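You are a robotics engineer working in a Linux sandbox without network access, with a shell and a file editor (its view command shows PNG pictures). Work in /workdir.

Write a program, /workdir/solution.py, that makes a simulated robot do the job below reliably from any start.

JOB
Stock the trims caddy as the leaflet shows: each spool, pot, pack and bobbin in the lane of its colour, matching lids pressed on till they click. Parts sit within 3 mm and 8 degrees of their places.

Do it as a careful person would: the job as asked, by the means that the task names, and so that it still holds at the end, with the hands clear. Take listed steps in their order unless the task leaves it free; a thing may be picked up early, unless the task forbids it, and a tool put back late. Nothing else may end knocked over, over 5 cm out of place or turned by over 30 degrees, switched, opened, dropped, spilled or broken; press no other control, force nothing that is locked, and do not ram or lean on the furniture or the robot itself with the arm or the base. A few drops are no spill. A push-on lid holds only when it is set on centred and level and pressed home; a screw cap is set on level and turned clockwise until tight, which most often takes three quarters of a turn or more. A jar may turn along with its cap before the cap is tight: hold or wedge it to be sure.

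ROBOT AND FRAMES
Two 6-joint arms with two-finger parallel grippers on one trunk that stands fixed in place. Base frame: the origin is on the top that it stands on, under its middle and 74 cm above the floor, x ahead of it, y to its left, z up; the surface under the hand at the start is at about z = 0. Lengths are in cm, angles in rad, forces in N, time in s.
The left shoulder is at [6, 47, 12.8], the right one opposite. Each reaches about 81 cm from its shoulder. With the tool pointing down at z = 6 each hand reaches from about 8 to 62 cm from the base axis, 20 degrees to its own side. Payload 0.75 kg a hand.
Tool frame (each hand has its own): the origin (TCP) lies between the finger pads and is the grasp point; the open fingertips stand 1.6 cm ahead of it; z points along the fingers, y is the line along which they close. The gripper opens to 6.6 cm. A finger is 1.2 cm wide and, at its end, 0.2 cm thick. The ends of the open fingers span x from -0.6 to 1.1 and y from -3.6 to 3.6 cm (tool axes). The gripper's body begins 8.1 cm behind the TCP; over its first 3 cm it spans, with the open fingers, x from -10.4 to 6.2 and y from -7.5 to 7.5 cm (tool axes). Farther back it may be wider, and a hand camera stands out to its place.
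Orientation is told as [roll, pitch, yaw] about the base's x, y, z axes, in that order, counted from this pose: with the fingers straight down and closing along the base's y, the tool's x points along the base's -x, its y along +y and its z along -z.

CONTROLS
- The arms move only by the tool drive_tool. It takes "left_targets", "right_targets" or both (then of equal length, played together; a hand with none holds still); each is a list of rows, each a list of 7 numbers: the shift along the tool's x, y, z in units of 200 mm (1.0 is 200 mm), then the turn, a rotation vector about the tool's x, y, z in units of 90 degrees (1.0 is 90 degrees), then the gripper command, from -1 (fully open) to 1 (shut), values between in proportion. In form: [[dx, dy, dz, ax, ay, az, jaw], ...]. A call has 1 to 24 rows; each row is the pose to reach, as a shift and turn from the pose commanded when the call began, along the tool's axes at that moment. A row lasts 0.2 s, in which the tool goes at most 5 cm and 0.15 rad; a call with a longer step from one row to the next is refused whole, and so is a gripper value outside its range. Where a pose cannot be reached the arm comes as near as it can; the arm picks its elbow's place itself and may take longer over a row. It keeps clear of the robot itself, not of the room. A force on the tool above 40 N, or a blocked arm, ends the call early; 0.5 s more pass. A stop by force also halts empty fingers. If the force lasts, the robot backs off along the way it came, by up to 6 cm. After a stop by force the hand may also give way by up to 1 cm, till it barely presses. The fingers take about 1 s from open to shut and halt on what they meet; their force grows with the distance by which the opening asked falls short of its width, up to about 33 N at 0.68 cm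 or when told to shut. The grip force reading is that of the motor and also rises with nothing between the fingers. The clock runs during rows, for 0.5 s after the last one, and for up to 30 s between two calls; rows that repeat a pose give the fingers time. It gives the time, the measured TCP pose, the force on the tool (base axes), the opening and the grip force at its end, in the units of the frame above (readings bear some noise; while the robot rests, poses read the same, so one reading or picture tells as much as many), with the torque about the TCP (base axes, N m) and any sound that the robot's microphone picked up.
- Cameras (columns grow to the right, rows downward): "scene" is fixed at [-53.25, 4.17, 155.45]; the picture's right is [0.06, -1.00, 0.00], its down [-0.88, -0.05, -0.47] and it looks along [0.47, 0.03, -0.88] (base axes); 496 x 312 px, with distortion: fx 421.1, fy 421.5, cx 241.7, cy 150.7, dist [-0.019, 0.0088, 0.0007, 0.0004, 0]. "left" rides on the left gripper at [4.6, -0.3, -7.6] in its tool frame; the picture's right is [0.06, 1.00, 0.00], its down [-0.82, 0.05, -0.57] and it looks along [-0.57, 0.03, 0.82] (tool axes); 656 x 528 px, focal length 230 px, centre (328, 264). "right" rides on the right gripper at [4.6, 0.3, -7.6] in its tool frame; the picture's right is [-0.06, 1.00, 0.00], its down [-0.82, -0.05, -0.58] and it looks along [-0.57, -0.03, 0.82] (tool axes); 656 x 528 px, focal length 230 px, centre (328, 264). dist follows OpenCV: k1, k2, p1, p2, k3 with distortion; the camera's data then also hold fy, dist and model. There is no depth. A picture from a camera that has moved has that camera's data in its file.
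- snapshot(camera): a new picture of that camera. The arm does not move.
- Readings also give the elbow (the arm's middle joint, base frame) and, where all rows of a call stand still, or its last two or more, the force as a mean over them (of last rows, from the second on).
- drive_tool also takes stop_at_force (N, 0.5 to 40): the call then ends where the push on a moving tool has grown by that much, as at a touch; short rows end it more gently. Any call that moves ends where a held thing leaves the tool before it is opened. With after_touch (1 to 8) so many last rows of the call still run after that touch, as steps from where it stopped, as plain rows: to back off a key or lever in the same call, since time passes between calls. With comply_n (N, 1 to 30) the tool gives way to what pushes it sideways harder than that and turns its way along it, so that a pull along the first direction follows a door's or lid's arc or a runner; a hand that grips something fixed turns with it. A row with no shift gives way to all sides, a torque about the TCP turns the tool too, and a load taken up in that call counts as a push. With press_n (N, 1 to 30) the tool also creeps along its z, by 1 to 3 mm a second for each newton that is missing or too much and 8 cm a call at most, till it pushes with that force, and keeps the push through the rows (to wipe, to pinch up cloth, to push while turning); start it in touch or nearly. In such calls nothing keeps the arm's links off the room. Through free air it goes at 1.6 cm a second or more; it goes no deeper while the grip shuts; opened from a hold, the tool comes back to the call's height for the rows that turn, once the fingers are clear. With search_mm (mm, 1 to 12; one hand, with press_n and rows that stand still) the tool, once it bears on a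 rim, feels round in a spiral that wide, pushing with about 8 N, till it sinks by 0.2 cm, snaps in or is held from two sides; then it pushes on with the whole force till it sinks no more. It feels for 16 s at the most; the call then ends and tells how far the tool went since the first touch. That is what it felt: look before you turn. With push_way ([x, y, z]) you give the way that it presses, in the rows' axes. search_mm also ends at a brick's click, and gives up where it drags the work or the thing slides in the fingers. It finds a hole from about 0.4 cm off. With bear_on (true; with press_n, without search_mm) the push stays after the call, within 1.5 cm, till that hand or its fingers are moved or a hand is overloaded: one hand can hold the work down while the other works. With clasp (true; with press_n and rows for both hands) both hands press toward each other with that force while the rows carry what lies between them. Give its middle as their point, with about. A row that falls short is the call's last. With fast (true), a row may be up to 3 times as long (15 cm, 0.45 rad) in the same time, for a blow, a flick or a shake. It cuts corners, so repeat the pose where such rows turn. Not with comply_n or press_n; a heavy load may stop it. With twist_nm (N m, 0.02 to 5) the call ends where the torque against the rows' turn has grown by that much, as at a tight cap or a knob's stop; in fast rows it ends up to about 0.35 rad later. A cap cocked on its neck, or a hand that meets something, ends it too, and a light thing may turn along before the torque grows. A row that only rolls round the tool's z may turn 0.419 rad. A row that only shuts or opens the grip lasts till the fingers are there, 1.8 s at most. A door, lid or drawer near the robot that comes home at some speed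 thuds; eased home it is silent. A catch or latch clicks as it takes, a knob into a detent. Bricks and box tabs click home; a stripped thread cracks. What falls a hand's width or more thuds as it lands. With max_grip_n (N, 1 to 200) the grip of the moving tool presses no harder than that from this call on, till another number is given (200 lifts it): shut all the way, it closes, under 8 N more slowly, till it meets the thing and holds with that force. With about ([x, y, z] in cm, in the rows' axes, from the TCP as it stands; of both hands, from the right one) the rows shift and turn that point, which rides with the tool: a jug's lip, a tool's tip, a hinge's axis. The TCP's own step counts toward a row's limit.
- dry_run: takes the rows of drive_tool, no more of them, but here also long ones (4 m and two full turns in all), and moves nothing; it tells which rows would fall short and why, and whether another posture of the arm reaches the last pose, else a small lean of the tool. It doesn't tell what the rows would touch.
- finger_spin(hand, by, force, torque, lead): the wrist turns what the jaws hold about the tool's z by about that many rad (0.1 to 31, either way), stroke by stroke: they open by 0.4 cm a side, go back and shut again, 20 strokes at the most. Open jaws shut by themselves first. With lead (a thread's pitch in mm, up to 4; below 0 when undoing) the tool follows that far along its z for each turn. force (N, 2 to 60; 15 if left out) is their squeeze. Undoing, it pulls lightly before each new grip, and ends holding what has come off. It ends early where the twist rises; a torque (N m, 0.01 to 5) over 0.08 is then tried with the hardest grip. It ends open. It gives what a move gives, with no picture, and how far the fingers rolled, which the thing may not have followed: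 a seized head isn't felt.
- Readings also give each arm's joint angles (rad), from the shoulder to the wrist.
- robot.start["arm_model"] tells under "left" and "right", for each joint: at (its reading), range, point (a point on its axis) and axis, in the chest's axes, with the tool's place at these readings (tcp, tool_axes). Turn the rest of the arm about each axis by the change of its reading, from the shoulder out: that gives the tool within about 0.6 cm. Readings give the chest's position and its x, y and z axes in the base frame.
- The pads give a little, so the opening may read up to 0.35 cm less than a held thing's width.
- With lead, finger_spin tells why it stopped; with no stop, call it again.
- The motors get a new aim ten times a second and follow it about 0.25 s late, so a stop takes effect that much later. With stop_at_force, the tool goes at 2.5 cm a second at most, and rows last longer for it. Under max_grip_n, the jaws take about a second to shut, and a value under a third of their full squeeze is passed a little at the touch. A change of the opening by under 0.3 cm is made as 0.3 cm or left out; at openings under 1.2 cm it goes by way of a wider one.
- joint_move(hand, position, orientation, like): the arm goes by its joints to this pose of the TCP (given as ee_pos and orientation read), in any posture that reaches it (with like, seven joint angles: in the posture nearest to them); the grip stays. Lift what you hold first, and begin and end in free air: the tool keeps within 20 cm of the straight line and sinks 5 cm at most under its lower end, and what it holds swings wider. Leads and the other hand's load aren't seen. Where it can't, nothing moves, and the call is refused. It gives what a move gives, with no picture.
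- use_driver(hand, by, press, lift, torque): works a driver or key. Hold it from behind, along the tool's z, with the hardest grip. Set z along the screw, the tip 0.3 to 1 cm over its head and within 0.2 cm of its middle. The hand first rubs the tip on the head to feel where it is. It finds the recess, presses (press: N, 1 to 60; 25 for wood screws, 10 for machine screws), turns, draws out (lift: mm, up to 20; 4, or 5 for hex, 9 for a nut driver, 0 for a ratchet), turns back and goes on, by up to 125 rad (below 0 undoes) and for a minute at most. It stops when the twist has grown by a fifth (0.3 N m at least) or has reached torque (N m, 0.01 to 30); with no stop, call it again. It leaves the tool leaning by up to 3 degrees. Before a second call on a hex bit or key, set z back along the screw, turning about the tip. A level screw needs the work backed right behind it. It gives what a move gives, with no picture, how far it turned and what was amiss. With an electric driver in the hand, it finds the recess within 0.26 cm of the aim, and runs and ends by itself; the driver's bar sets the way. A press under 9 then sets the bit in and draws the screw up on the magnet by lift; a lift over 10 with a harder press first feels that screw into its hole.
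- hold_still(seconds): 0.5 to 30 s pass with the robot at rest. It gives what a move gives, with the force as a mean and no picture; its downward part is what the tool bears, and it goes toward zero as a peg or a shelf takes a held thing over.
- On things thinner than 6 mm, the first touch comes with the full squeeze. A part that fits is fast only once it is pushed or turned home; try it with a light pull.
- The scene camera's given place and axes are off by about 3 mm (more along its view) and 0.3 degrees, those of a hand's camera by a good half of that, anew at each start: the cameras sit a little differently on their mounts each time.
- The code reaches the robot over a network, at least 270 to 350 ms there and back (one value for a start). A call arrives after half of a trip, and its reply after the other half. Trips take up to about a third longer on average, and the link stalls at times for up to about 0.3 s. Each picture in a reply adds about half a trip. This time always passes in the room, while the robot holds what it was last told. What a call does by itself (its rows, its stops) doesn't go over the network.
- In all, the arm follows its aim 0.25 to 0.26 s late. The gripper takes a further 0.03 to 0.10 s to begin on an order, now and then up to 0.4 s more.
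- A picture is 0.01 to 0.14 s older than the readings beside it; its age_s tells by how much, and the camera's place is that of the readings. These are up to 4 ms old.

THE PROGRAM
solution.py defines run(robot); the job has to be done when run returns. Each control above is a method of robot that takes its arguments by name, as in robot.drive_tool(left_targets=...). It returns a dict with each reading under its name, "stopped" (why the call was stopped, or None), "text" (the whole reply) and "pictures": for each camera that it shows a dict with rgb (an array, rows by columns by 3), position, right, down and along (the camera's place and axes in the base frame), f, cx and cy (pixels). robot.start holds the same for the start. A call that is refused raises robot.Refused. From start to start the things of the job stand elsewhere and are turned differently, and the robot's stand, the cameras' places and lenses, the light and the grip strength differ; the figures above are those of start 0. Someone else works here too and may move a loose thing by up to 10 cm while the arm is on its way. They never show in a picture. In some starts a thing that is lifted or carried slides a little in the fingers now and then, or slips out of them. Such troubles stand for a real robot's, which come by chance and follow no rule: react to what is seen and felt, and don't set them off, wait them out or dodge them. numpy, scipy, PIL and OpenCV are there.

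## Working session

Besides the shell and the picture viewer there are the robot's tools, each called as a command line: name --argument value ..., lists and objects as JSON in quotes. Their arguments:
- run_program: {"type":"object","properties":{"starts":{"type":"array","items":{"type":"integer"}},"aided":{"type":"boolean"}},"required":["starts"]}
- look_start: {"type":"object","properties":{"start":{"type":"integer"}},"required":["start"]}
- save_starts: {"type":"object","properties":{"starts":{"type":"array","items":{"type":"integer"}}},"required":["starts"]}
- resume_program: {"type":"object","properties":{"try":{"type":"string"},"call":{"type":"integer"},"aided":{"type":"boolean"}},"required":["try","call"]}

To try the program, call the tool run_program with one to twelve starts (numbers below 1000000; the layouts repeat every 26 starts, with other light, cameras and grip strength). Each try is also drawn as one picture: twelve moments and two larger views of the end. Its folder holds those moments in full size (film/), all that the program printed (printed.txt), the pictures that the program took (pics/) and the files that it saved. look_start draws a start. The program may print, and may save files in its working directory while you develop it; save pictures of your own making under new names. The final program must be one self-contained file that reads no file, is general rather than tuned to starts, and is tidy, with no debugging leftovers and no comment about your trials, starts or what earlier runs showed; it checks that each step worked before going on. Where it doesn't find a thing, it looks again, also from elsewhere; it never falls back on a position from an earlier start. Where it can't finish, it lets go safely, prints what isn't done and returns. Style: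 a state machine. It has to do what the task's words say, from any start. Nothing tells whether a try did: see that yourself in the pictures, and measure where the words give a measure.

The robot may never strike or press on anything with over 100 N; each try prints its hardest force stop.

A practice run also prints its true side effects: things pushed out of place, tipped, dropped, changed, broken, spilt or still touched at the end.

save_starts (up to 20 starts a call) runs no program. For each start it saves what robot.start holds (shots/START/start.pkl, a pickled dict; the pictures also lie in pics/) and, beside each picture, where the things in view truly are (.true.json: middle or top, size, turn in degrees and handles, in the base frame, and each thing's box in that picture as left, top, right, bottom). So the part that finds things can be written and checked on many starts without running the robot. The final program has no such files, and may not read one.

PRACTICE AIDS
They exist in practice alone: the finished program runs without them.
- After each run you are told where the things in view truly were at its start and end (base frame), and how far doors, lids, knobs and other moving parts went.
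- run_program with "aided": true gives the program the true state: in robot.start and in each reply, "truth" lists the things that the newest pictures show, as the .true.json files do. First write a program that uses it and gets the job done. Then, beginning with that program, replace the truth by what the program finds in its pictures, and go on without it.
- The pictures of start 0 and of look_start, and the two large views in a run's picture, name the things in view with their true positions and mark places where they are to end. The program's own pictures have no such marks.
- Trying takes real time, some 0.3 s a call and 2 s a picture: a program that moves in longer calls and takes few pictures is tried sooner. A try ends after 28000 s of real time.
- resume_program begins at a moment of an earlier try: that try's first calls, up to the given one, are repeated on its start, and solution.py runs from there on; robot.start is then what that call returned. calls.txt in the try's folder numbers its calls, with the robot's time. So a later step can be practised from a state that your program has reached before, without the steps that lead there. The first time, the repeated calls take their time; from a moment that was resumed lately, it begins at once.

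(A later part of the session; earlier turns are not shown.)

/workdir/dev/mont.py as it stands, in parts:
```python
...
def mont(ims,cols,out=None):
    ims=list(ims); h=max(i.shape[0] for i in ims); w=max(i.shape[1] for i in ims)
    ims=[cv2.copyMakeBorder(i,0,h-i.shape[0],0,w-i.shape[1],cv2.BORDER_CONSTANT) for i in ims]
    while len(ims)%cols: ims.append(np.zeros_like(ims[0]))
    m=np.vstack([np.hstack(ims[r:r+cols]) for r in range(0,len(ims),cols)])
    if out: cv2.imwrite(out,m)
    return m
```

```bash
cd /workdir && ls && cat dev/kin0.py && ls dev runs
```

```text
dev
pics
runs
shots
solution.py
start0
v
import numpy as np, pickle, time
from scipy.spatial.transform import Rotation as Rot
R0=np.diag([-1.,1,-1])
def ori2R(o): return Rot.from_euler('xyz',o).as_matrix()@R0
def rx(a): c,s=np.cos(a),np.sin(a); return np.array([[1,0,0],[0,c,-s],[0,s,c]])
def ry(a): c,s=np.cos(a),np.sin(a); return np.array([[c,0,s],[0,1,0],[-s,0,c]])
def rz(a): c,s=np.cos(a),np.sin(a); return np.array([[c,-s,0],[s,c,0],[0,0,1]])
SH={'left':np.array([6,47,12.8]),'right':np.array([6,-47,12.8])}
SG={'left':np.array([-1,1,1,-1,1,-1]),'right':np.ones(6)}
UP=np.array([5.955,0,30.]); FORE=30.; HAND=19.97
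TOOL=np.array([[0,0,1.],[0,1,0],[-1,0,0]])
def fk(side,q,full=False):
    A=rz(q[0]); B=A@ry(q[1]); e=SH[side]+B@UP; C=B@ry(q[2]-np.pi/2); w=e+C[:,0]*FORE
    D=C@rx(q[3]); E=D@ry(q[4]); F=E@rx(q[5]); p=w+F[:,0]*HAND
    if full: return p,F@TOOL,np.array([[0,0,1],A[:,1],A[:,1],C[:,0],D[:,1],E[:,0]]),np.array([SH[side],SH[side],e,w,w,w])
    return p,F@TOOL
def ik(side,p,R):
    w=p-R[:,2]*HAND-SH[side]; q0=np.arctan2(w[1],w[0]); r=np.hypot(w[0],w[1]); d=np.hypot(r,w[2]); L=np.linalg.norm(UP)
    c=(L*L+d*d-FORE**2)/(2*L*d)
    if abs(c)>1: return None
    q1=np.arctan2(r,w[2])-np.arccos(c)-np.arctan2(UP[0],UP[2])
    e=ry(q1)@UP; q2=np.arctan2(r-e[0],w[2]-e[2])-q1
    M=(rz(q0)@ry(q1+q2-np.pi/2)).T@R@TOOL.T
    q4=np.arccos(np.clip(M[0,0],-1,1)); q3=np.arctan2(M[1,0],-M[2,0]); q5=np.arctan2(M[0,1],M[0,2])
    return np.array([q0,q1,q2,q3,q4,q5])
def qread(side,r): return np.delete(r[side+'_joint angles'],2)*SG[side]
def tool(yaw,tilt,roll=0):
    return rz(np.radians(yaw))@ry(-np.radians(tilt))@R0@rz(np.radians(roll))
LOG=[]
class Arm:
    def __init__(s,robot,side):
        s.robot=robot; s.side=side; s.jaw=-1.; s.take(robot.start); s.pc=s.p.copy(); s.Rc=s.R.copy()
    def take(s,r):
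        s.r=r; s.p=np.array(r[s.side+'_ee_pos'],float); s.R=ori2R(r[s.side+'_orientation']); s.q=ik(s.side,s.p,s.R)
    def go(s,p,R=None,jaw=None,step=4.0,hold=0,tag='',**kw):
        R=s.Rc if R is None else R
        if jaw is not None: s.jaw=jaw
        d=s.Rc.T@(np.array(p,float)-s.pc); w=Rot.from_matrix(s.Rc.T@R).as_rotvec()
        n=max(1,int(np.ceil(max(np.linalg.norm(d)/step,np.linalg.norm(w)/0.14))))
        rows=[list(d*(i+1)/n/20)+list(w*(i+1)/n/(np.pi/2))+[s.jaw] for i in range(n)]
        rows+= [rows[-1]]*hold
        r=s.robot.drive_tool(**{s.side+'_targets':rows},**kw); s.take(r)
        s.pc=np.array(p,float); s.Rc=R
        LOG.append(dict(kind='move',side=s.side,pc=s.pc,Rc=s.Rc,r=r,tag=tag))
        if r['stopped']: print(s.side,tag,r['stopped'])
        return r
    def snap(s,tag=''):
        r=s.robot.snapshot(camera=s.side); LOG.append(dict(kind='snap',side=s.side,r=s.r,pic=r['pictures'][s.side],tag=tag,truth=r.get('truth'))); return r
dev:
base0.py
c.pkl
c1.py
fing.py
fitcaddy.py
kin0.py
kinerr.pkl
kinerr.py
kinfit.py
mont.py
plot.py

runs:
003_start1
004_start0
005_start0
006_start0
007_start11
007_start4
008_start2
008_start30
009_start20
010_start0
010_start1
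010_start15
010_start17
010_start22
010_start24
010_start3
010_start4
010_start6
010_start9
```

```bash
cd /workdir && cat solution.py | head -150; cat dev/fitcaddy.py; cat dev/mont.py
```

```text
import numpy as np, pickle, time
from scipy.spatial.transform import Rotation as Rot
R0=np.diag([-1.,1,-1])
def ori2R(o): return Rot.from_euler('xyz',o).as_matrix()@R0
def rx(a): c,s=np.cos(a),np.sin(a); return np.array([[1,0,0],[0,c,-s],[0,s,c]])
def ry(a): c,s=np.cos(a),np.sin(a); return np.array([[c,0,s],[0,1,0],[-s,0,c]])
def rz(a): c,s=np.cos(a),np.sin(a); return np.array([[c,-s,0],[s,c,0],[0,0,1]])
SH={'left':np.array([6,47,12.8]),'right':np.array([6,-47,12.8])}
SG={'left':np.array([-1,1,1,-1,1,-1]),'right':np.ones(6)}
UP=np.array([5.955,0,30.]); FORE=30.; HAND=19.97
TOOL=np.array([[0,0,1.],[0,1,0],[-1,0,0]])
def fk(side,q,full=False):
    A=rz(q[0]); B=A@ry(q[1]); e=SH[side]+B@UP; C=B@ry(q[2]-np.pi/2); w=e+C[:,0]*FORE
    D=C@rx(q[3]); E=D@ry(q[4]); F=E@rx(q[5]); p=w+F[:,0]*HAND
    if full: return p,F@TOOL,np.array([[0,0,1],A[:,1],A[:,1],C[:,0],D[:,1],E[:,0]]),np.array([SH[side],SH[side],e,w,w,w])
    return p,F@TOOL
def ik(side,p,R):
    w=p-R[:,2]*HAND-SH[side]; q0=np.arctan2(w[1],w[0]); r=np.hypot(w[0],w[1]); d=np.hypot(r,w[2]); L=np.linalg.norm(UP)
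    c=(L*L+d*d-FORE**2)/(2*L*d)
    if abs(c)>1: return None
    q1=np.arctan2(r,w[2])-np.arccos(c)-np.arctan2(UP[0],UP[2])
    e=ry(q1)@UP; q2=np.arctan2(r-e[0],w[2]-e[2])-q1
    M=(rz(q0)@ry(q1+q2-np.pi/2)).T@R@TOOL.T
    q4=np.arccos(np.clip(M[0,0],-1,1)); q3=np.arctan2(M[1,0],-M[2,0]); q5=np.arctan2(M[0,1],M[0,2])
    return np.array([q0,q1,q2,q3,q4,q5])
def qread(side,r): return np.delete(r[side+'_joint angles'],2)*SG[side]
def tool(yaw,tilt,roll=0):
    return rz(np.radians(yaw))@ry(-np.radians(tilt))@R0@rz(np.radians(roll))
LOG=[]
class Arm:
    def __init__(s,robot,side):
        s.robot=robot; s.side=side; s.jaw=-1.; s.take(robot.start); s.pc=s.p.copy(); s.Rc=s.R.copy()
    def take(s,r):
        s.r=r; s.p=np.array(r[s.side+'_ee_pos'],float); s.R=ori2R(r[s.side+'_orientation']); s.q=ik(s.side,s.p,s.R)
    def go(s,p,R=None,jaw=None,step=4.0,hold=0,tag='',**kw):
        R=s.Rc if R is None else R
        if jaw is not None: s.jaw=jaw
        d=s.Rc.T@(np.array(p,float)-s.pc); w=Rot.from_matrix(s.Rc.T@R).as_rotvec()
        n=max(1,int(np.ceil(max(np.linalg.norm(d)/step,np.linalg.norm(w)/0.14))))
        rows=[list(d*(i+1)/n/20)+list(w*(i+1)/n/(np.pi/2))+[s.jaw] for i in range(n)]
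        rows+= [rows[-1]]*hold
        r=s.robot.drive_tool(**{s.side+'_targets':rows},**kw); s.take(r)
        s.pc=np.array(p,float); s.Rc=R
        LOG.append(dict(kind='move',side=s.side,pc=s.pc,Rc=s.Rc,r=r,tag=tag))
        if r['stopped']: print(s.side,tag,r['stopped'])
        return r
    def snap(s,tag=''):
        r=s.robot.snapshot(camera=s.side); LOG.append(dict(kind='snap',side=s.side,r=s.r,pic=r['pictures'][s.side],tag=tag,truth=r.get('truth'))); return r
def run(robot):
    A={s:Arm(robot,s) for s in('left','right')}
    for s in A: LOG.append(dict(kind='snap',side=s,r={k:v for k,v in robot.start.items() if k!='pictures'},pic=robot.start['pictures'][s],tag='start',truth=robot.start['truth']))
    cad=[t for t in robot.start['truth'] if t['name']=='trims caddy'][0]['centre']
    A['left'].go([30,36,24],tool(0,0))
    for s,sg in(('right',-1),('left',1)):
        a=A[s]
        for x,y,z,yaw,tilt in[(31,10,21,0,0)]:
            a.go([x,y*sg,z],tool(yaw*sg,tilt)); a.snap('survey')
        for dx,dy,z,yaw,tilt in[(2,4,15,-75,10),(-6,2,14,-25,30),(0,9,16,25,0)]:
            a.go([cad[0]+dx,cad[1]+dy*sg,z],tool(yaw*sg,tilt)); a.snap('calib')
        for x,y,z,yaw,tilt in[(21,15,21,0,0),(16,27,21,0,-15),(25,37,21,0,0),(36,20,21,0,0),(44,15,21,0,15),(47,28,21,0,15),(46,41,21,0,12),(35,39,21,0,0)]:
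            a.go([x,y*sg,z],tool(yaw*sg,tilt)); a.snap('survey')
    pickle.dump([e for e in LOG if e['kind']=='snap'],open('log.pkl','wb'))
import cv2,numpy as np,json,sys
from scipy.optimize import least_squares
from scipy.ndimage import map_coordinates
from scipy.spatial.transform import Rotation as Rot
sys.path.insert(0,'dev')
from mont import mont
f=230.1
P0=dict(pitch=8.3,lw=3.42,ll=10.2,ry=0.8,ro=2.48,ri=2.08,rh=1.0,sy=-4.7,sox=3.12,soy=1.3,six=2.75,siy=0.92,sh=1.1,piny=-8.4,pinh=1.6,pinr=.25,pegy=7.6,pegh=4.0,pegr=.35,th=1.4,ly=0.)
names=list(P0)
def rect(cx,cy,hx,hy,z,n=10):
    out=[]
    s=np.linspace(-.85,.85,n)
    for a,b,N in(((hx,0),(0,hy),(1,0)),((-hx,0),(0,hy),(-1,0)),((0,hy),(hx,0),(0,1)),((0,-hy),(hx,0),(0,-1))):
        for t in s: out.append([cx+a[0]+t*b[0],cy+a[1]+t*b[1],z,N[0],N[1],0])
    return np.array(out)
def circ(cx,cy,r,z,n=40):
    a=np.arange(n)*2*np.pi/n
    return np.c_[cx+r*np.cos(a),cy+r*np.sin(a),0*a+z,np.cos(a),np.sin(a),0*a]
def model(p):
    E=[];sg=[]
    def add(e,s): E.append(e); sg.extend([s]*len(e))
    add(rect(0,0,12.5,10.5,0,25),(1,3))
    for k in(-1,0,1):
        x=k*p['pitch']
        add(rect(x,p['ly'],p['lw'],p['ll'],0,20),(-1,k+1))
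        add(circ(x,p['ry'],p['ro'],p['rh']),(1,k+1)); add(circ(x,p['ry'],p['ri'],p['rh']),(-1,k+1))
        add(rect(x,p['sy'],p['sox'],p['soy'],p['sh']),(1,k+1)); add(rect(x,p['sy'],p['six'],p['siy'],p['sh']),(-1,k+1))
    return np.vstack(E),np.array(sg)
def proj(X,c):
    R=Rot.from_rotvec(c[:3]).as_matrix(); Y=(X-c[3:])@R.T
    return Y[:,:2]/Y[:,2:]*f+[327.5,263.5],Y[:,2]
if __name__=='__main__':
  files=[f'runs/005_start0/pics/0{n}_left' for n in(25,27,29,32,34)]
  ims=[cv2.imread(x+'.png')[...,::-1].astype(np.float32) for x in files]
  Rc=Rot.from_euler('z',-3,degrees=True).as_matrix(); tc=np.array([25.2,10.7,1.4])
  cams=[]
  for x in files:
    j=json.load(open(x+'.json')); R=np.array([j['right'],j['down'],j['along']])@Rc
    cams.append(np.r_[Rot.from_matrix(R).as_rotvec(),Rc.T@(np.array(j['position'])-tc)])
  Rt=np.array([[-0.03631811,0.99925811,0.01281477],[0.96104607,0.03140777,0.2745979],[0.2739917,0.02228846,-0.96147375]])
  dR=Rt@Rot.from_rotvec(cams[3][:3]).as_matrix().T; dt=Rt@(np.array([-4.70,-1.48,19.27])-cams[3][3:])
  for c in cams:
    R=dR@Rot.from_rotvec(c[:3]).as_matrix(); c[3:]+=R.T@dt; c[:3]=Rot.from_matrix(R).as_rotvec()
  p=dict(P0)
  fm=np.zeros((528,656),np.uint8)
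  cv2.fillPoly(fm,[np.array([[0,230],[110,232],[255,198],[260,230],[175,470],[120,528],[0,528]]),np.array([[656,255],[520,255],[398,208],[393,240],[470,460],[520,528],[656,528]])],1)
  for it,L in enumerate([12,12,8,8,6,4,3,3,2,2,2,2]):
    E,sg=model(p); obs=[]
    for im,c in zip(ims,cams):
        T=np.c_[-E[:,4],E[:,3],E[:,5]]
        u,z=proj(E[:,:3],c); t=proj(E[:,:3]+.01*T,c)[0]-u; n=np.c_[t[:,1],-t[:,0]]; n/=np.linalg.norm(n,axis=1)[:,None]
        n*=np.sign(((proj(E[:,:3]+.01*E[:,3:],c)[0]-u)*n).sum(1))[:,None]
        ok=(z>1)&(u[:,0]>8)&(u[:,0]<648)&(u[:,1]>8)&(u[:,1]<500)
        ok[ok]&=fm[u[ok,1].astype(int),u[ok,0].astype(int)]==0
        s=np.arange(-L-1,L+1.01,.25); pts=u[:,None]+s[None,:,None]*n[:,None]
        ch=im[...,1]*1.0+im[...,0]*.0-im[...,2] if it<6 else im[...,1]*1.3+im[...,0]*.4-im[...,2]*1.3
        ch=cv2.GaussianBlur(ch,(0,0),.7)
        pr=map_coordinates(ch,[pts[...,1],pts[...,0]],order=3,mode='nearest')
        g=-(pr[:,8:]-pr[:,:-8])*sg[:,:1]; k=g.argmax(1); d=s[4:-4][k]
        ok&=(g.max(1)>10)&(k>0)&(k<g.shape[1]-1)
        obs.append((ok,u+d[:,None]*n,n))
    free=[n for n in names if n[:3] not in('pin','peg','th')] if it>=6 else []
    def res(x):
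        q=dict(p); q.update(zip(free,x[30:])); E=model(q)[0] if free else E0
        return np.concatenate([((proj(E[ok,:3],x[6*i:6*i+6])[0]-u[ok])*n[ok]).sum(1) for i,(ok,u,n) in enumerate(obs)])
    E0=E
    r=least_squares(res,np.r_[np.concatenate(cams),[p[n] for n in free]],loss='cauchy',f_scale=max(.4,L/6),max_nfev=15)
    cams=[r.x[6*i:6*i+6] for i in range(5)]; p.update(zip(free,r.x[30:]))
    print(it,len(r.fun),np.median(abs(r.fun)))
  print({k:round(float(v),3) for k,v in p.items()})
  import pickle; pickle.dump((cams,p),open('dev/c.pkl','wb'))
  out=[]
  for im,c in zip(ims,cams):
    big=cv2.resize(im[...,::-1].astype(np.uint8),None,fx=3,fy=3,interpolation=cv2.INTER_CUBIC)
    E=model(p)[0]
    E=np.vstack([E,rect(0,0,12.5,10.5,-p['th'],25)]+[circ(k*p['pitch'],p[a+'y'],p[a+'r'],z,12) for k in(-1,0,1) for a in('pin','peg') for z in(0,p[a+'h'])])
    u,z=proj(E[:,:3],c)
    for a in u[z>1]: cv2.circle(big,tuple(np.round((a+.5)*3-.5).astype(int).tolist()),1,(0,255,0),-1)
    out.append(big)
  cv2.imwrite('v/a.png',out[4][:900,100:1900])
import cv2,sys,numpy as np
def mont(ims,cols,out=None):
    ims=list(ims); h=max(i.shape[0] for i in ims); w=max(i.shape[1] for i in ims)
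    ims=[cv2.copyMakeBorder(i,0,h-i.shape[0],0,w-i.shape[1],cv2.BORDER_CONSTANT) for i in ims]
    while len(ims)%cols: ims.append(np.zeros_like(ims[0]))
    m=np.vstack([np.hstack(ims[r:r+cols]) for r in range(0,len(ims),cols)])
    if out: cv2.imwrite(out,m)
    return m
```

```bash
cd /workdir && cat dev/kinerr.py dev/kinfit.py; cat shots/4/pics/000_scene.true.json | head -60; ls runs/010_start4 runs/010_start4/pics | head -40
```

```text
import sys; sys.path.insert(0,'dev')
from kin0 import *
from fitcaddy import *
from scipy.optimize import minimize
p=dict(P0); p.update(pitch=8.28,lw=3.44,ry=.8,ro=2.47,ri=2.08,rh=1.1,sy=-4.65,sox=3.1,soy=1.28,six=2.71,siy=.9,sh=1.38)
E,sg=model(p)
fm=np.zeros((528,656),np.uint8)
cv2.fillPoly(fm,[np.array([[0,230],[110,230],[258,196],[264,230],[175,470],[120,528],[0,528]]),np.array([[656,230],[546,230],[398,196],[390,240],[470,460],[520,528],[656,528]])],1)
gx,gy=np.meshgrid(np.arange(-12.2,12.3,.6),np.arange(-10,10.1,.6)); G=np.c_[gx.ravel(),gy.ravel(),0*gx.ravel()]
lab=np.where(abs(G[:,0])<3.44,1,np.where(abs(abs(G[:,0])-8.28)<3.44,np.where(G[:,0]<0,2,3),0))
W=np.vstack([circ(k*8.28,.8,2.28,1.1)[:,:3] for k in(-1,0,1)]+[rect(k*8.28,-4.65,2.9,1.1,1.38)[:,:3] for k in(-1,0,1)])
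G=np.vstack([G,W]); lab=np.r_[lab,np.zeros(len(W),int)]
def fit(im,c):
    im=im.astype(np.float32); lg=np.log(cv2.GaussianBlur(im,(0,0),1)+8); a=lg[...,0]-lg[...,1]; b=lg[...,1]-lg[...,2]; l=lg.mean(2)
    m=(l>np.percentile(l,60))&(abs(a)<.15)&(abs(b)<.2); a-=np.median(a[m]); b-=np.median(b[m]); l-=np.median(l[m])
    wood=(b>.22)&(a>.08); pink=(a>.2)&(b<.1); blk=(l<-.7)&~wood; wh=(l>-.3)&(abs(a)<.1)&(abs(b)<.15)
    maps=np.array([wood*2.,pink,blk,wh*.5],np.float32); maps[:,fm>0]=0
    c=c.copy(); R1=Rot.from_rotvec(c[:3]).as_matrix()
    def pose(x): 
        return np.r_[Rot.from_matrix(Rot.from_rotvec(x[:3]/15).as_matrix()@R1).as_rotvec(),c[3:]+x[3:]]
    x=np.zeros(6)
    for s in(8,3):
        M=np.array([cv2.GaussianBlur(k,(0,0),s) for k in maps])
        def cost(x):
            u,z=proj(G,pose(x)); return -map_coordinates(M,[lab,u[:,1],u[:,0]],order=1).sum()+3*(x[3:]**2).sum()
        x=minimize(cost,x,method='BFGS',options=dict(eps=.02,maxiter=25)).x
    c=pose(x)
    T=np.c_[-E[:,4],E[:,3],E[:,5]]
    ch=cv2.GaussianBlur(im[...,1]*1.1+im[...,0]*.15-im[...,2]*1.2,(0,0),.7)
    for L in(6,4,3,2,2):
        u,z=proj(E[:,:3],c); t=proj(E[:,:3]+.01*T,c)[0]-u; n=np.c_[t[:,1],-t[:,0]]; n/=np.linalg.norm(n,axis=1)[:,None]
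        n*=np.sign(((proj(E[:,:3]+.01*E[:,3:],c)[0]-u)*n).sum(1))[:,None]
        ok=(z>1)&(u[:,0]>8)&(u[:,0]<648)&(u[:,1]>8)&(u[:,1]<495)
        ok[ok]&=fm[u[ok,1].astype(int),u[ok,0].astype(int)]==0
        s=np.arange(-L-1,L+1.01,.25); pts=u[:,None]+s[None,:,None]*n[:,None]
        pr=map_coordinates(ch,[pts[...,1],pts[...,0]],order=3,mode='nearest')
        g=-(pr[:,8:]-pr[:,:-8])*sg[:,:1]; k=g.argmax(1); d=s[4:-4][k]
        ok&=(g.max(1)>8)&(k>0)&(k<g.shape[1]-1); U=u+d[:,None]*n
        r=least_squares(lambda x:((proj(E[ok,:3],x)[0]-U[ok])*n[ok]).sum(1),c,loss='cauchy',f_scale=max(.4,L/6)); c=r.x
    return c,ok.sum(),np.median(abs(r.fun))
if __name__=='__main__':
  np.set_printoptions(suppress=True,linewidth=170,formatter={'float':lambda x:f'{x:6.2f}'})
  out=[]
  for run in sys.argv[1:]:
    L=pickle.load(open(f'runs/{run}/log.pkl','rb'))
    for e in L:
        if e['kind']!='snap': continue
        cad=[t for t in L[0]['r']['truth'] if t['name']=='trims caddy'][0]
        Rc=rz(np.radians(cad['yaw'])); tc=np.array(cad['centre'][:2]+[1.8])
        j=e['pic']; Rr=np.array([j['right'],j['down'],j['along']]); s=e['side']
        c,n,res=fit(j['rgb'],np.r_[Rot.from_matrix(Rr@Rc).as_rotvec(),Rc.T@(j['position']-tc)])
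        Rt=Rot.from_rotvec(c[:3]).as_matrix()@Rc.T; pt=Rc@c[3:]+tc
        pr=np.array(e['r'][s+'_ee_pos']); Rtool=ori2R(e['r'][s+'_orientation'])
        D=Rt.T@Rr; ptcp=pt+D@(pr-j['position'])
        out.append(dict(run=run,side=s,p=pr,R=Rtool,pt=ptcp,Rt=D@Rtool,n=n,res=res,r=e['r']))
        if len(out)<56 and len(out)%2: print(s[0],n,'%.2f'%res,'dp',ptcp-pr,'rot',np.degrees(Rot.from_matrix(D).as_rotvec()),'rot tool',Rtool.T@np.degrees(Rot.from_matrix(D).as_rotvec()),'q',ik(s,pr,Rtool))
  pickle.dump(out,open('dev/kinerr.pkl','wb'))
import sys; sys.path.insert(0,'dev')
from kin0 import *
from scipy.optimize import least_squares
np.set_printoptions(suppress=True,linewidth=170,formatter={'float':lambda x:f'{x:6.2f}'})
D=pickle.load(open('dev/kinerr.pkl','rb'))
def grav(s,q):
    p,R,ax,pt=fk(s,q,True)
    w=pt[3]; e=pt[2]; f=(w-e)/30
    ms=[(.79,pt[1]+(e-pt[1])*.75,1),(.32,e+f*10.5,2),(.41,e+f*25,3),(.115,w+R[:,2]*4.7,4),(.25,w+R[:,2]*10.9,5),(.6,w+R[:,2]*10.5-R[:,0]*2.4,5)]
    return np.array([sum(np.cross(c-pt[j],[0,0,-m*.0981])@ax[j] for m,c,k in ms if k>=j) for j in range(6)])
for run in sorted({d['run'] for d in D}):
  for s in('right','left'):
    d=[e for e in D if e['run']==run and e['side']==s]
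    Q=[ik(s,e['p'],e['R']) for e in d]; G=[grav(s,q) for q in Q]
    for name,use in(('off+base+tool',range(18)),('off+baseT+toolT',list(range(9))+[12,13,14]),('base+tool',range(6,18)),('+grav',range(22)),('+grav+back',range(26))):
        use=list(use)
        def res(y,prior=True):
            x=np.zeros(26); x[use]=y; o=[]
            for e,q,g in zip(d,Q,G):
                qq=q+np.radians(x[:6]); qq[1:5]+=np.radians(x[18:22]*g[1:5]+x[22:26]*np.tanh(g[1:5]/.05))
                p,R=fk(s,qq); B=Rot.from_rotvec(np.radians(x[9:12])).as_matrix()
                p=p+R@x[12:15]; R=R@Rot.from_rotvec(np.radians(x[15:18])).as_matrix()
                p=B@(p-SH[s])+SH[s]+x[6:9]; R=B@R
                # camera position
                c=np.array([4.6,0,-7.6])
                o.append(np.r_[10*(p+R@c-e['pt']-e['Rt']@c),3*np.degrees(Rot.from_matrix(R@e['Rt'].T).as_rotvec())])
            o=np.array(o)
            return np.r_[o.ravel(),y*.15] if prior else o
        r=least_squares(res,np.zeros(len(use))); o=res(r.x,False); x=np.zeros(26); x[use]=r.x
        print(run,s,name,'rms mm',o[:,:3].std(0),'deg',o[:,3:].std(0)/3)
        if name in('off+baseT+toolT','+grav'): print('    off',x[:6],'base',x[6:12],'tool',x[12:18],'g',x[18:])
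{"time_s": 0.0, "things": [{"name": "trims caddy", "centre": [31.8, -0.8, 2.9], "size": [25.0, 21.0, 5.8], "yaw": -92.0, "tilt": 0, "foot_top_z": [0.0, 5.8], "box": [198, 149, 270, 196]}, {"name": "black trims spool", "centre": [33.5, 18.9, 3.7], "size": [3.5, 3.3, 5.8], "yaw": -125.0, "tilt": 0, "foot_top_z": [0.8, 6.6], "box": [196, 177, 203, 193]}, {"name": "black ring pot", "centre": [50.4, -44.4, 2.1], "size": [4.0, 4.0, 3.3], "yaw": -11.0, "tilt": 16, "foot_top_z": [-0.1, 4.3], "box": [263, 118, 272, 126]}, {"name": "black hook tape pack", "centre": [48.6, 11.8, 2.6], "size": [5.2, 1.6, 4.2], "yaw": -66.0, "tilt": 12, "foot_top_z": [0.0, 5.2]}, {"name": "black plastic bobbin", "centre": [22.2, -39.7, 1.3], "size": [2.6, 2.5, 1.0], "yaw": 9.0, "tilt": 0, "foot_top_z": [0.8, 1.8]}, {"name": "pink trims spool", "centre": [47.4, 31.2, 3.7], "size": [3.5, 3.3, 5.8], "yaw": -98.0, "tilt": 0, "foot_top_z": [0.8, 6.6], "box": [151, 175, 161, 191]}, {"name": "pink ring pot", "centre": [44.5, -19.1, 1.7], "size": [4.0, 4.0, 3.3], "yaw": 114.0, "tilt": 0, "foot_top_z": [0.0, 3.3], "box": [238, 140, 247, 149]}, {"name": "pink hook tape pack", "centre": [25.8, 22.1, 2.9], "size": [5.2, 1.6, 4.2], "yaw": 106.0, "tilt": 0, "foot_top_z": [0.8, 5.0], "box": [200, 190, 210, 206]}, {"name": "pink plastic bobbin", "centre": [26.7, -22.5, 1.3], "size": [2.6, 2.5, 1.0], "yaw": 167.0, "tilt": 0, "foot_top_z": [0.8, 1.8], "box": [271, 154, 277, 159]}, {"name": "white trims spool", "centre": [53.3, 20.8, 1.7], "size": [3.5, 3.3, 5.8], "yaw": 84.0, "tilt": 90, "foot_top_z": [-0.7, 4.0], "box": [161, 164, 174, 177]}, {"name": "white ring pot", "centre": [50.4, -33.9, 2.1], "size": [4.0, 4.0, 3.3], "yaw": 112.0, "tilt": 16, "foot_top_z": [-0.2, 4.4], "box": [250, 125, 258, 133]}, {"name": "white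 hook tape pack", "centre": [32.7, 34.3, 2.9], "size": [5.2, 1.6, 4.2], "yaw": -111.0, "tilt": 0, "foot_top_z": [0.8, 5.0], "box": [164, 198, 178, 211]}, {"name": "white plastic bobbin", "centre": [30.0, -34.1, 1.3], "size": [2.6, 2.5, 1.0], "yaw": 135.0, "tilt": 0, "foot_top_z": [0.8, 1.8]}, {"name": "black pot lid", "centre": [36.5, -35.6, 1.3], "size": [4.1, 4.1, 1.0], "yaw": -149.0, "tilt": 0, "foot_top_z": [0.8, 1.9], "box": [273, 136, 280, 141]}, {"name": "pink pot lid", "centre": [37.1, -43.9, 1.3], "size": [4.1, 4.1, 1.0], "yaw": -105.0, "tilt": 0, "foot_top_z": [0.8, 1.9], "box": [282, 129, 290, 135]}, {"name": "white pot lid", "centre": [32.0, -23.5, 1.3], "size": [4.1, 4.1, 1.0], "yaw": 171.0, "tilt": 0, "foot_top_z": [0.8, 1.9], "box": [263, 148, 272, 155]}]}runs/010_start4:
calls.txt
film
film.png
log.pkl
pics
printed.txt
solution.py

runs/010_start4/pics:
000_left.json
000_left.png
000_right.json
000_right.png
000_scene.json
000_scene.png
003_right.json
003_right.png
006_right.json
006_right.png
008_right.json
008_right.png
011_right.json
011_right.png
013_right.json
013_right.png
015_right.json
015_right.png
018_right.json
018_right.png
020_right.json
020_right.png
022_right.json
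022_right.png
025_right.json
025_right.png
027_right.json
027_right.png
029_right.json
029_right.png
```

View /workdir/start0/pics/000_scene.png

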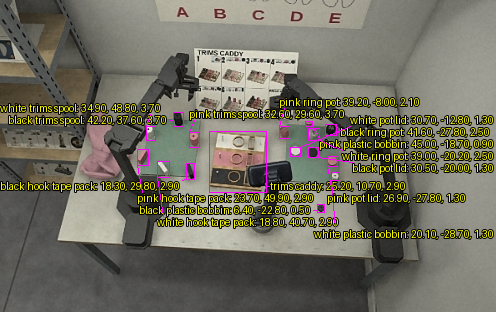

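```bash
cd /workdir && cat > dev/show.py <<'E'
import sys,pickle,cv2,numpy as np
sys.path.insert(0,'dev')
from mont import mont
L=pickle.load(open(sys.argv[1]+'/log.pkl','rb'))
idx=[int(i) for i in sys.argv[2].split(',')]
mont([np.ascontiguousarray(L[i]['pic']['rgb'][...,::-1]) for i in idx],int(sys.argv[3]) if len(sys.argv)>3 else 3,'v/a.png')
print([(i,e['side'][0],e['tag']) for i,e in enumerate(L)])
E
python dev/show.py runs/010_start4 2,3,4,8,9,11; ls runs/005_start0/pics runs/006_start0/pics | grep png | tr '\n' ' '
```

```text
[(0, 'l', 'start'), (1, 'r', 'start'), (2, 'r', 'survey'), (3, 'r', 'calib'), (4, 'r', 'calib'), (5, 'r', 'calib'), (6, 'r', 'survey'), (7, 'r', 'survey'), (8, 'r', 'survey'), (9, 'r', 'survey'), (10, 'r', 'survey'), (11, 'r', 'survey'), (12, 'r', 'survey'), (13, 'r', 'survey'), (14, 'l', 'survey'), (15, 'l', 'calib'), (16, 'l', 'calib'), (17, 'l', 'calib'), (18, 'l', 'survey'), (19, 'l', 'survey'), (20, 'l', 'survey'), (21, 'l', 'survey'), (22, 'l', 'survey'), (23, 'l', 'survey'), (24, 'l', 'survey'), (25, 'l', 'survey')]
000_left.png 000_right.png 000_scene.png 003_left.png 006_left.png 008_left.png 010_left.png 013_left.png 015_left.png 017_left.png 020_left.png 022_left.png 025_left.png 027_left.png 029_left.png 032_left.png 034_left.png 000_left.png 000_right.png 000_scene.png 005_left.png 007_left.png 009_left.png 012_left.png 013_right.png 016_left.png 018_left.png 025_right.png 027_right.png 029_right.png 032_right.png 036_right.png 038_left.png 040_left.png 043_left.png 045_left.png 
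```

View /workdir/v/a.png

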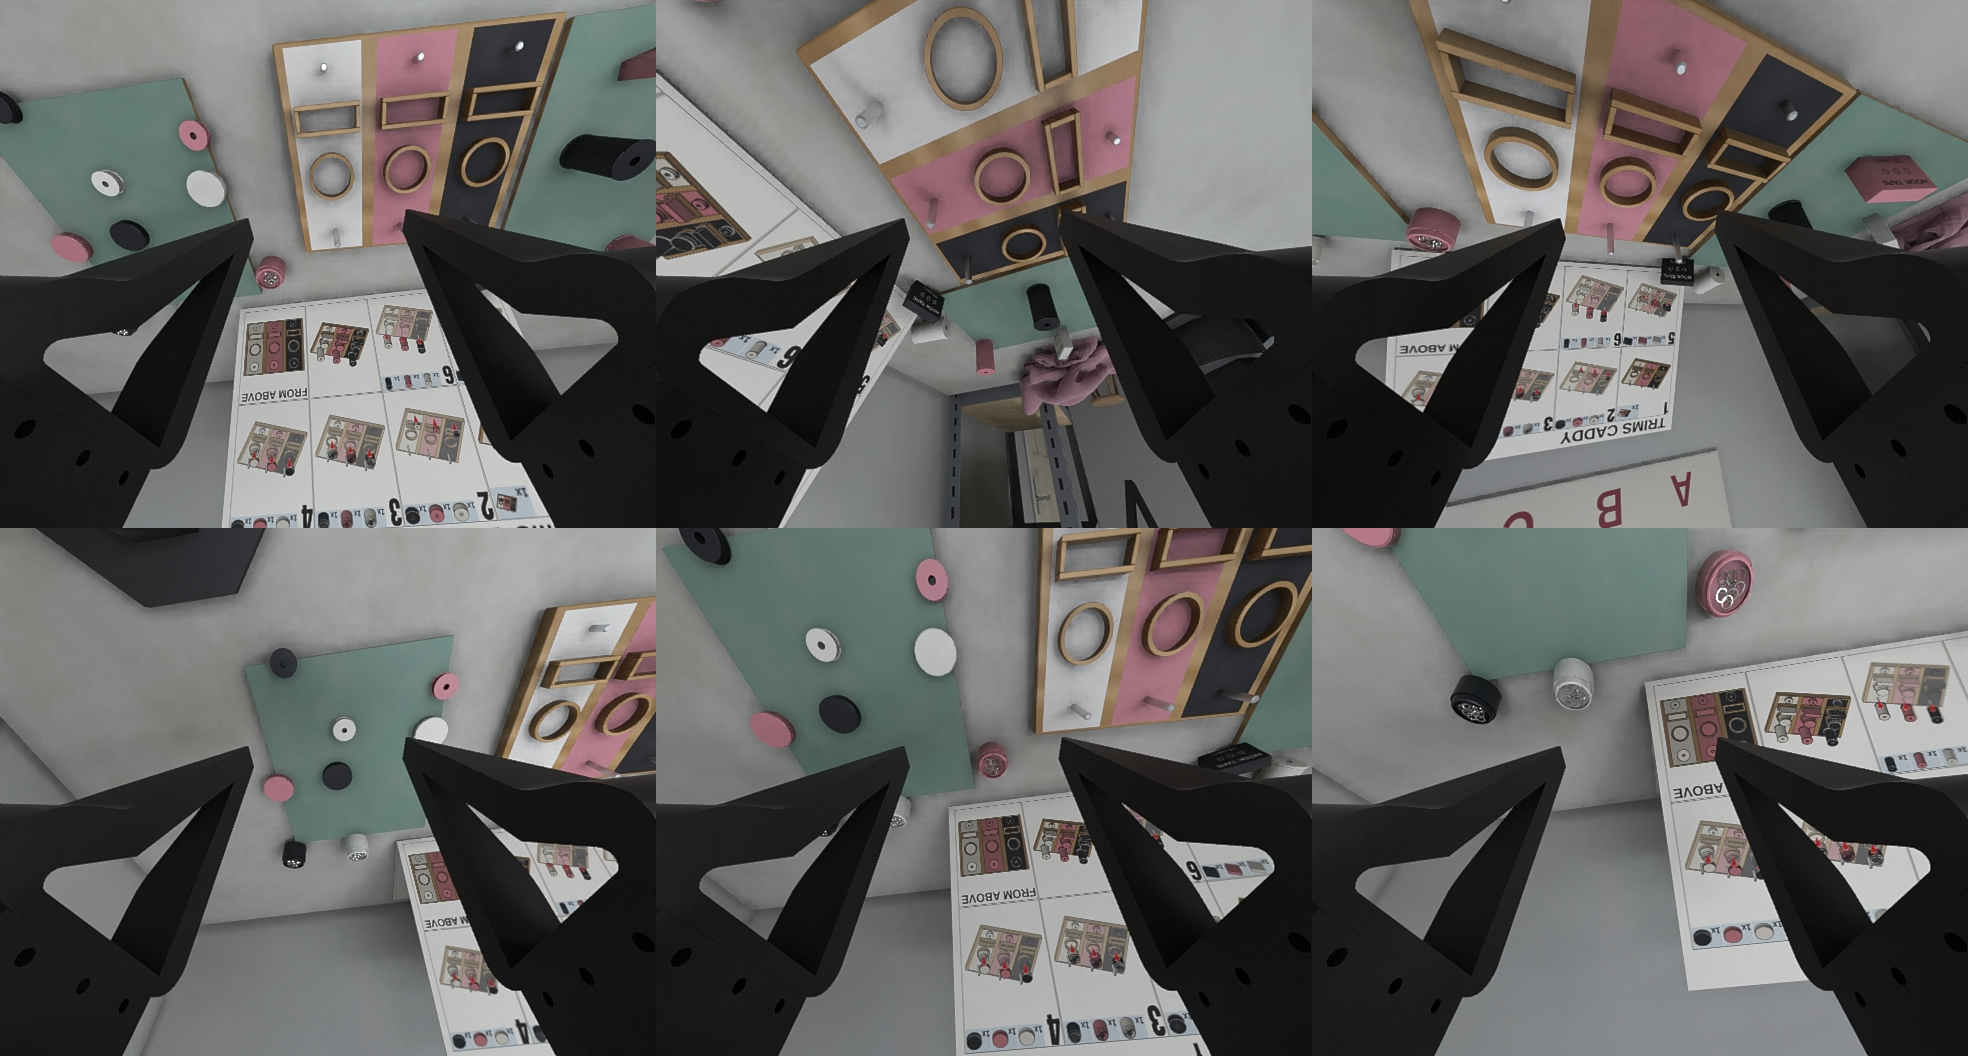

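```bash
cd /workdir && python - <<'E'
import sys,pickle,cv2,numpy as np
sys.path.insert(0,'dev')
from mont import mont
L=pickle.load(open('runs/009_start20/log.pkl','rb'))
S=[e for e in L if e['kind']=='snap']
print([(i,e['side'][0],e['tag'],e['r'][e['side']+'_finger_gap']) for i,e in enumerate(S)])
print({k:(v if k!='rgb' else v.shape) for k,v in S[0]['pic'].items()})
print({k:v for k,v in S[0]['r'].items() if k not in('truth','pictures')})
E
cat dev/fing.py
```

```text
[(0, 'r', 'gap', 6.6), (1, 'r', 'gap', 5.3), (2, 'r', 'gap', 4.3), (3, 'r', 'gap', 3.3), (4, 'r', 'gap', 2.3), (5, 'r', 'gap', 1.3), (6, 'r', 'gap', 0.0), (7, 'r', 'gap', 6.55), (8, 'l', 'side', 6.6), (9, 'l', 'front', 6.6)]
{'position': array([ 12.26, -28.32,  17.34]), 'right': array([-0.9934, -0.1118, -0.0231]), 'down': array([-0.1107,  0.8934,  0.4354]), 'along': array([-0.0281,  0.4351, -0.9   ]), 'f': 230.1, 'cx': 328.0, 'cy': 264.0, 'age_s': 0.028, 'rgb': (528, 656, 3)}
{'stopped': None, 'text': "t: 6.5\nleft_ee_pos: [31.71, 15.44, 25.72]\nleft_orientation: [0.012, 0.011, -0.005]\nleft_wrist_force: [-1.2, 0.8, -0.7]\nleft_mean force: [-0.96, 1.11, -0.77]\nleft_wrist_torque: [-0.08, 0.0, 0.01]\nleft_finger_gap: 6.6\nleft_gripper_force: 0.1\nleft_joint angles: [0.887, 0.185, 0.0, 1.236, 0.002, 1.737, 0.881]\nleft_elbow: [13.2, 38.22, 41.22]\nright_ee_pos: [12.2, -24.89, 9.16]\nright_orientation: [-0.016, 0.164, 1.738]\nright_wrist_force: [0.7, 1.2, 0.3]\nright_mean force: [0.34, 0.44, 0.99]\nright_wrist_torque: [0.11, 0.01, -0.05]\nright_finger_gap: 6.6\nright_gripper_force: 0.1\nright_joint angles: [1.361, -0.209, 0.0, 2.286, -0.079, 1.213, -0.346]\nright_elbow: [5.89, -47.4, 43.4]\nright joints allow a turn about the tool's z of: [3.316, -2.618]\nchest position: [0.01, -0.01, 12.8]\nchest axes: [[1.0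, 0.0, 0.0], [0.0, 1.0, 0.0], [0.0, 0.0, 1.0]]", 't': 6.5, 'left_ee_pos': [31.71, 15.44, 25.72], 'left_orientation': [0.012, 0.011, -0.005], 'left_wrist_force': [-1.2, 0.8, -0.7], 'left_mean force': [-0.96, 1.11, -0.77], 'left_wrist_torque': [-0.08, 0.0, 0.01], 'left_finger_gap': 6.6, 'left_gripper_force': 0.1, 'left_joint angles': [0.887, 0.185, 0.0, 1.236, 0.002, 1.737, 0.881], 'left_elbow': [13.2, 38.22, 41.22], 'right_ee_pos': [12.2, -24.89, 9.16], 'right_orientation': [-0.016, 0.164, 1.738], 'right_wrist_force': [0.7, 1.2, 0.3], 'right_mean force': [0.34, 0.44, 0.99], 'right_wrist_torque': [0.11, 0.01, -0.05], 'right_finger_gap': 6.6, 'right_gripper_force': 0.1, 'right_joint angles': [1.361, -0.209, 0.0, 2.286, -0.079, 1.213, -0.346], 'right_elbow': [5.89, -47.4, 43.4], "right joints allow a turn about the tool's z of": [3.316, -2.618], 'chest position': [0.01, -0.01, 12.8], 'chest axes': [[1.0, 0.0, 0.0], [0.0, 1.0, 0.0], [0.0, 0.0, 1.0]]}
import sys; sys.path.insert(0,'dev')
from kin0 import *; from mont import *
from scipy.optimize import least_squares
from scipy.ndimage import map_coordinates
np.set_printoptions(suppress=True,linewidth=170,precision=3)
L=[e for e in pickle.load(open('runs/009_start20/log.pkl','rb')) if e['kind']=='snap']
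def mount(pic,r,side):
    R=ori2R(r[side+'_orientation']); return np.array([pic['right'],pic['down'],pic['along']])@R, R.T@(pic['position']-np.array(r[side+'_ee_pos']))
M,c=mount(L[0]['pic'],L[0]['r'],'right'); print(M,c)
def pr(X,M,c):
    Y=(X-c)@M.T; return Y[...,:2]/Y[...,2:]*230.1+[327.5,263.5]
P=lambda x,y:[180+(x+.5)/2.2-.5,170+(y+.5)/2.2-.5]
def tri(obs):
    r=least_squares(lambda X:np.concatenate([pr(np.array([X[0],s*(g/2+X[1])+X[3],X[2]]),M,c)-P(*u) for g,s,u in obs]),[0,0,0,0.]); return r.x,r.fun.std()
print('A',tri([(6.6,-1,(146,98)),(6.6,1,(498,77)),(1.3,-1,(286,90)),(1.3,1,(355,85)),(3.3,-1,(233,94)),(3.3,1,(409,82))]))
print('B',tri([(6.6,-1,(159,145)),(6.6,1,(491,127)),(1.3,-1,(290,139)),(1.3,1,(355,135)),(3.3,-1,(241,141)),(3.3,1,(407,131))]))
print('V',tri([(6.6,-1,(115,176)),(6.6,1,(534,154)),(3.3,-1,(212,172)),(3.3,1,(434,161))]))
print('knee',tri([(3.3,-1,(55,222)),(3.3,1,(572,197)),(2.3,-1,(112,220)),(2.3,1,(513,200))]))
g=lambda i:(255*(i[...,::-1]/255.)**0.55).astype(np.uint8)
mont([g(L[i]['pic']['rgb']) for i in(0,2,3,4,5,6)],3,'v/a.png')
```

```bash
cd /workdir && python dev/fing.py
```

```text
[[-0.058  0.998 -0.002]
 [-0.816 -0.049 -0.576]
 [-0.575 -0.032  0.818]] [ 4.682  0.391 -7.524]
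A (array([ 1.057, -0.002,  1.491,  0.111]), np.float64(0.26524784364932497))
B (array([ 0.049, -0.003,  1.477,  0.101]), np.float64(0.2453268510979305))
V (array([ 0.372,  0.209, -0.213,  0.104]), np.float64(0.24773870897282096))
knee (array([ 2.16 ,  0.58 , -3.979,  0.119]), np.float64(0.1392830616827093))
```

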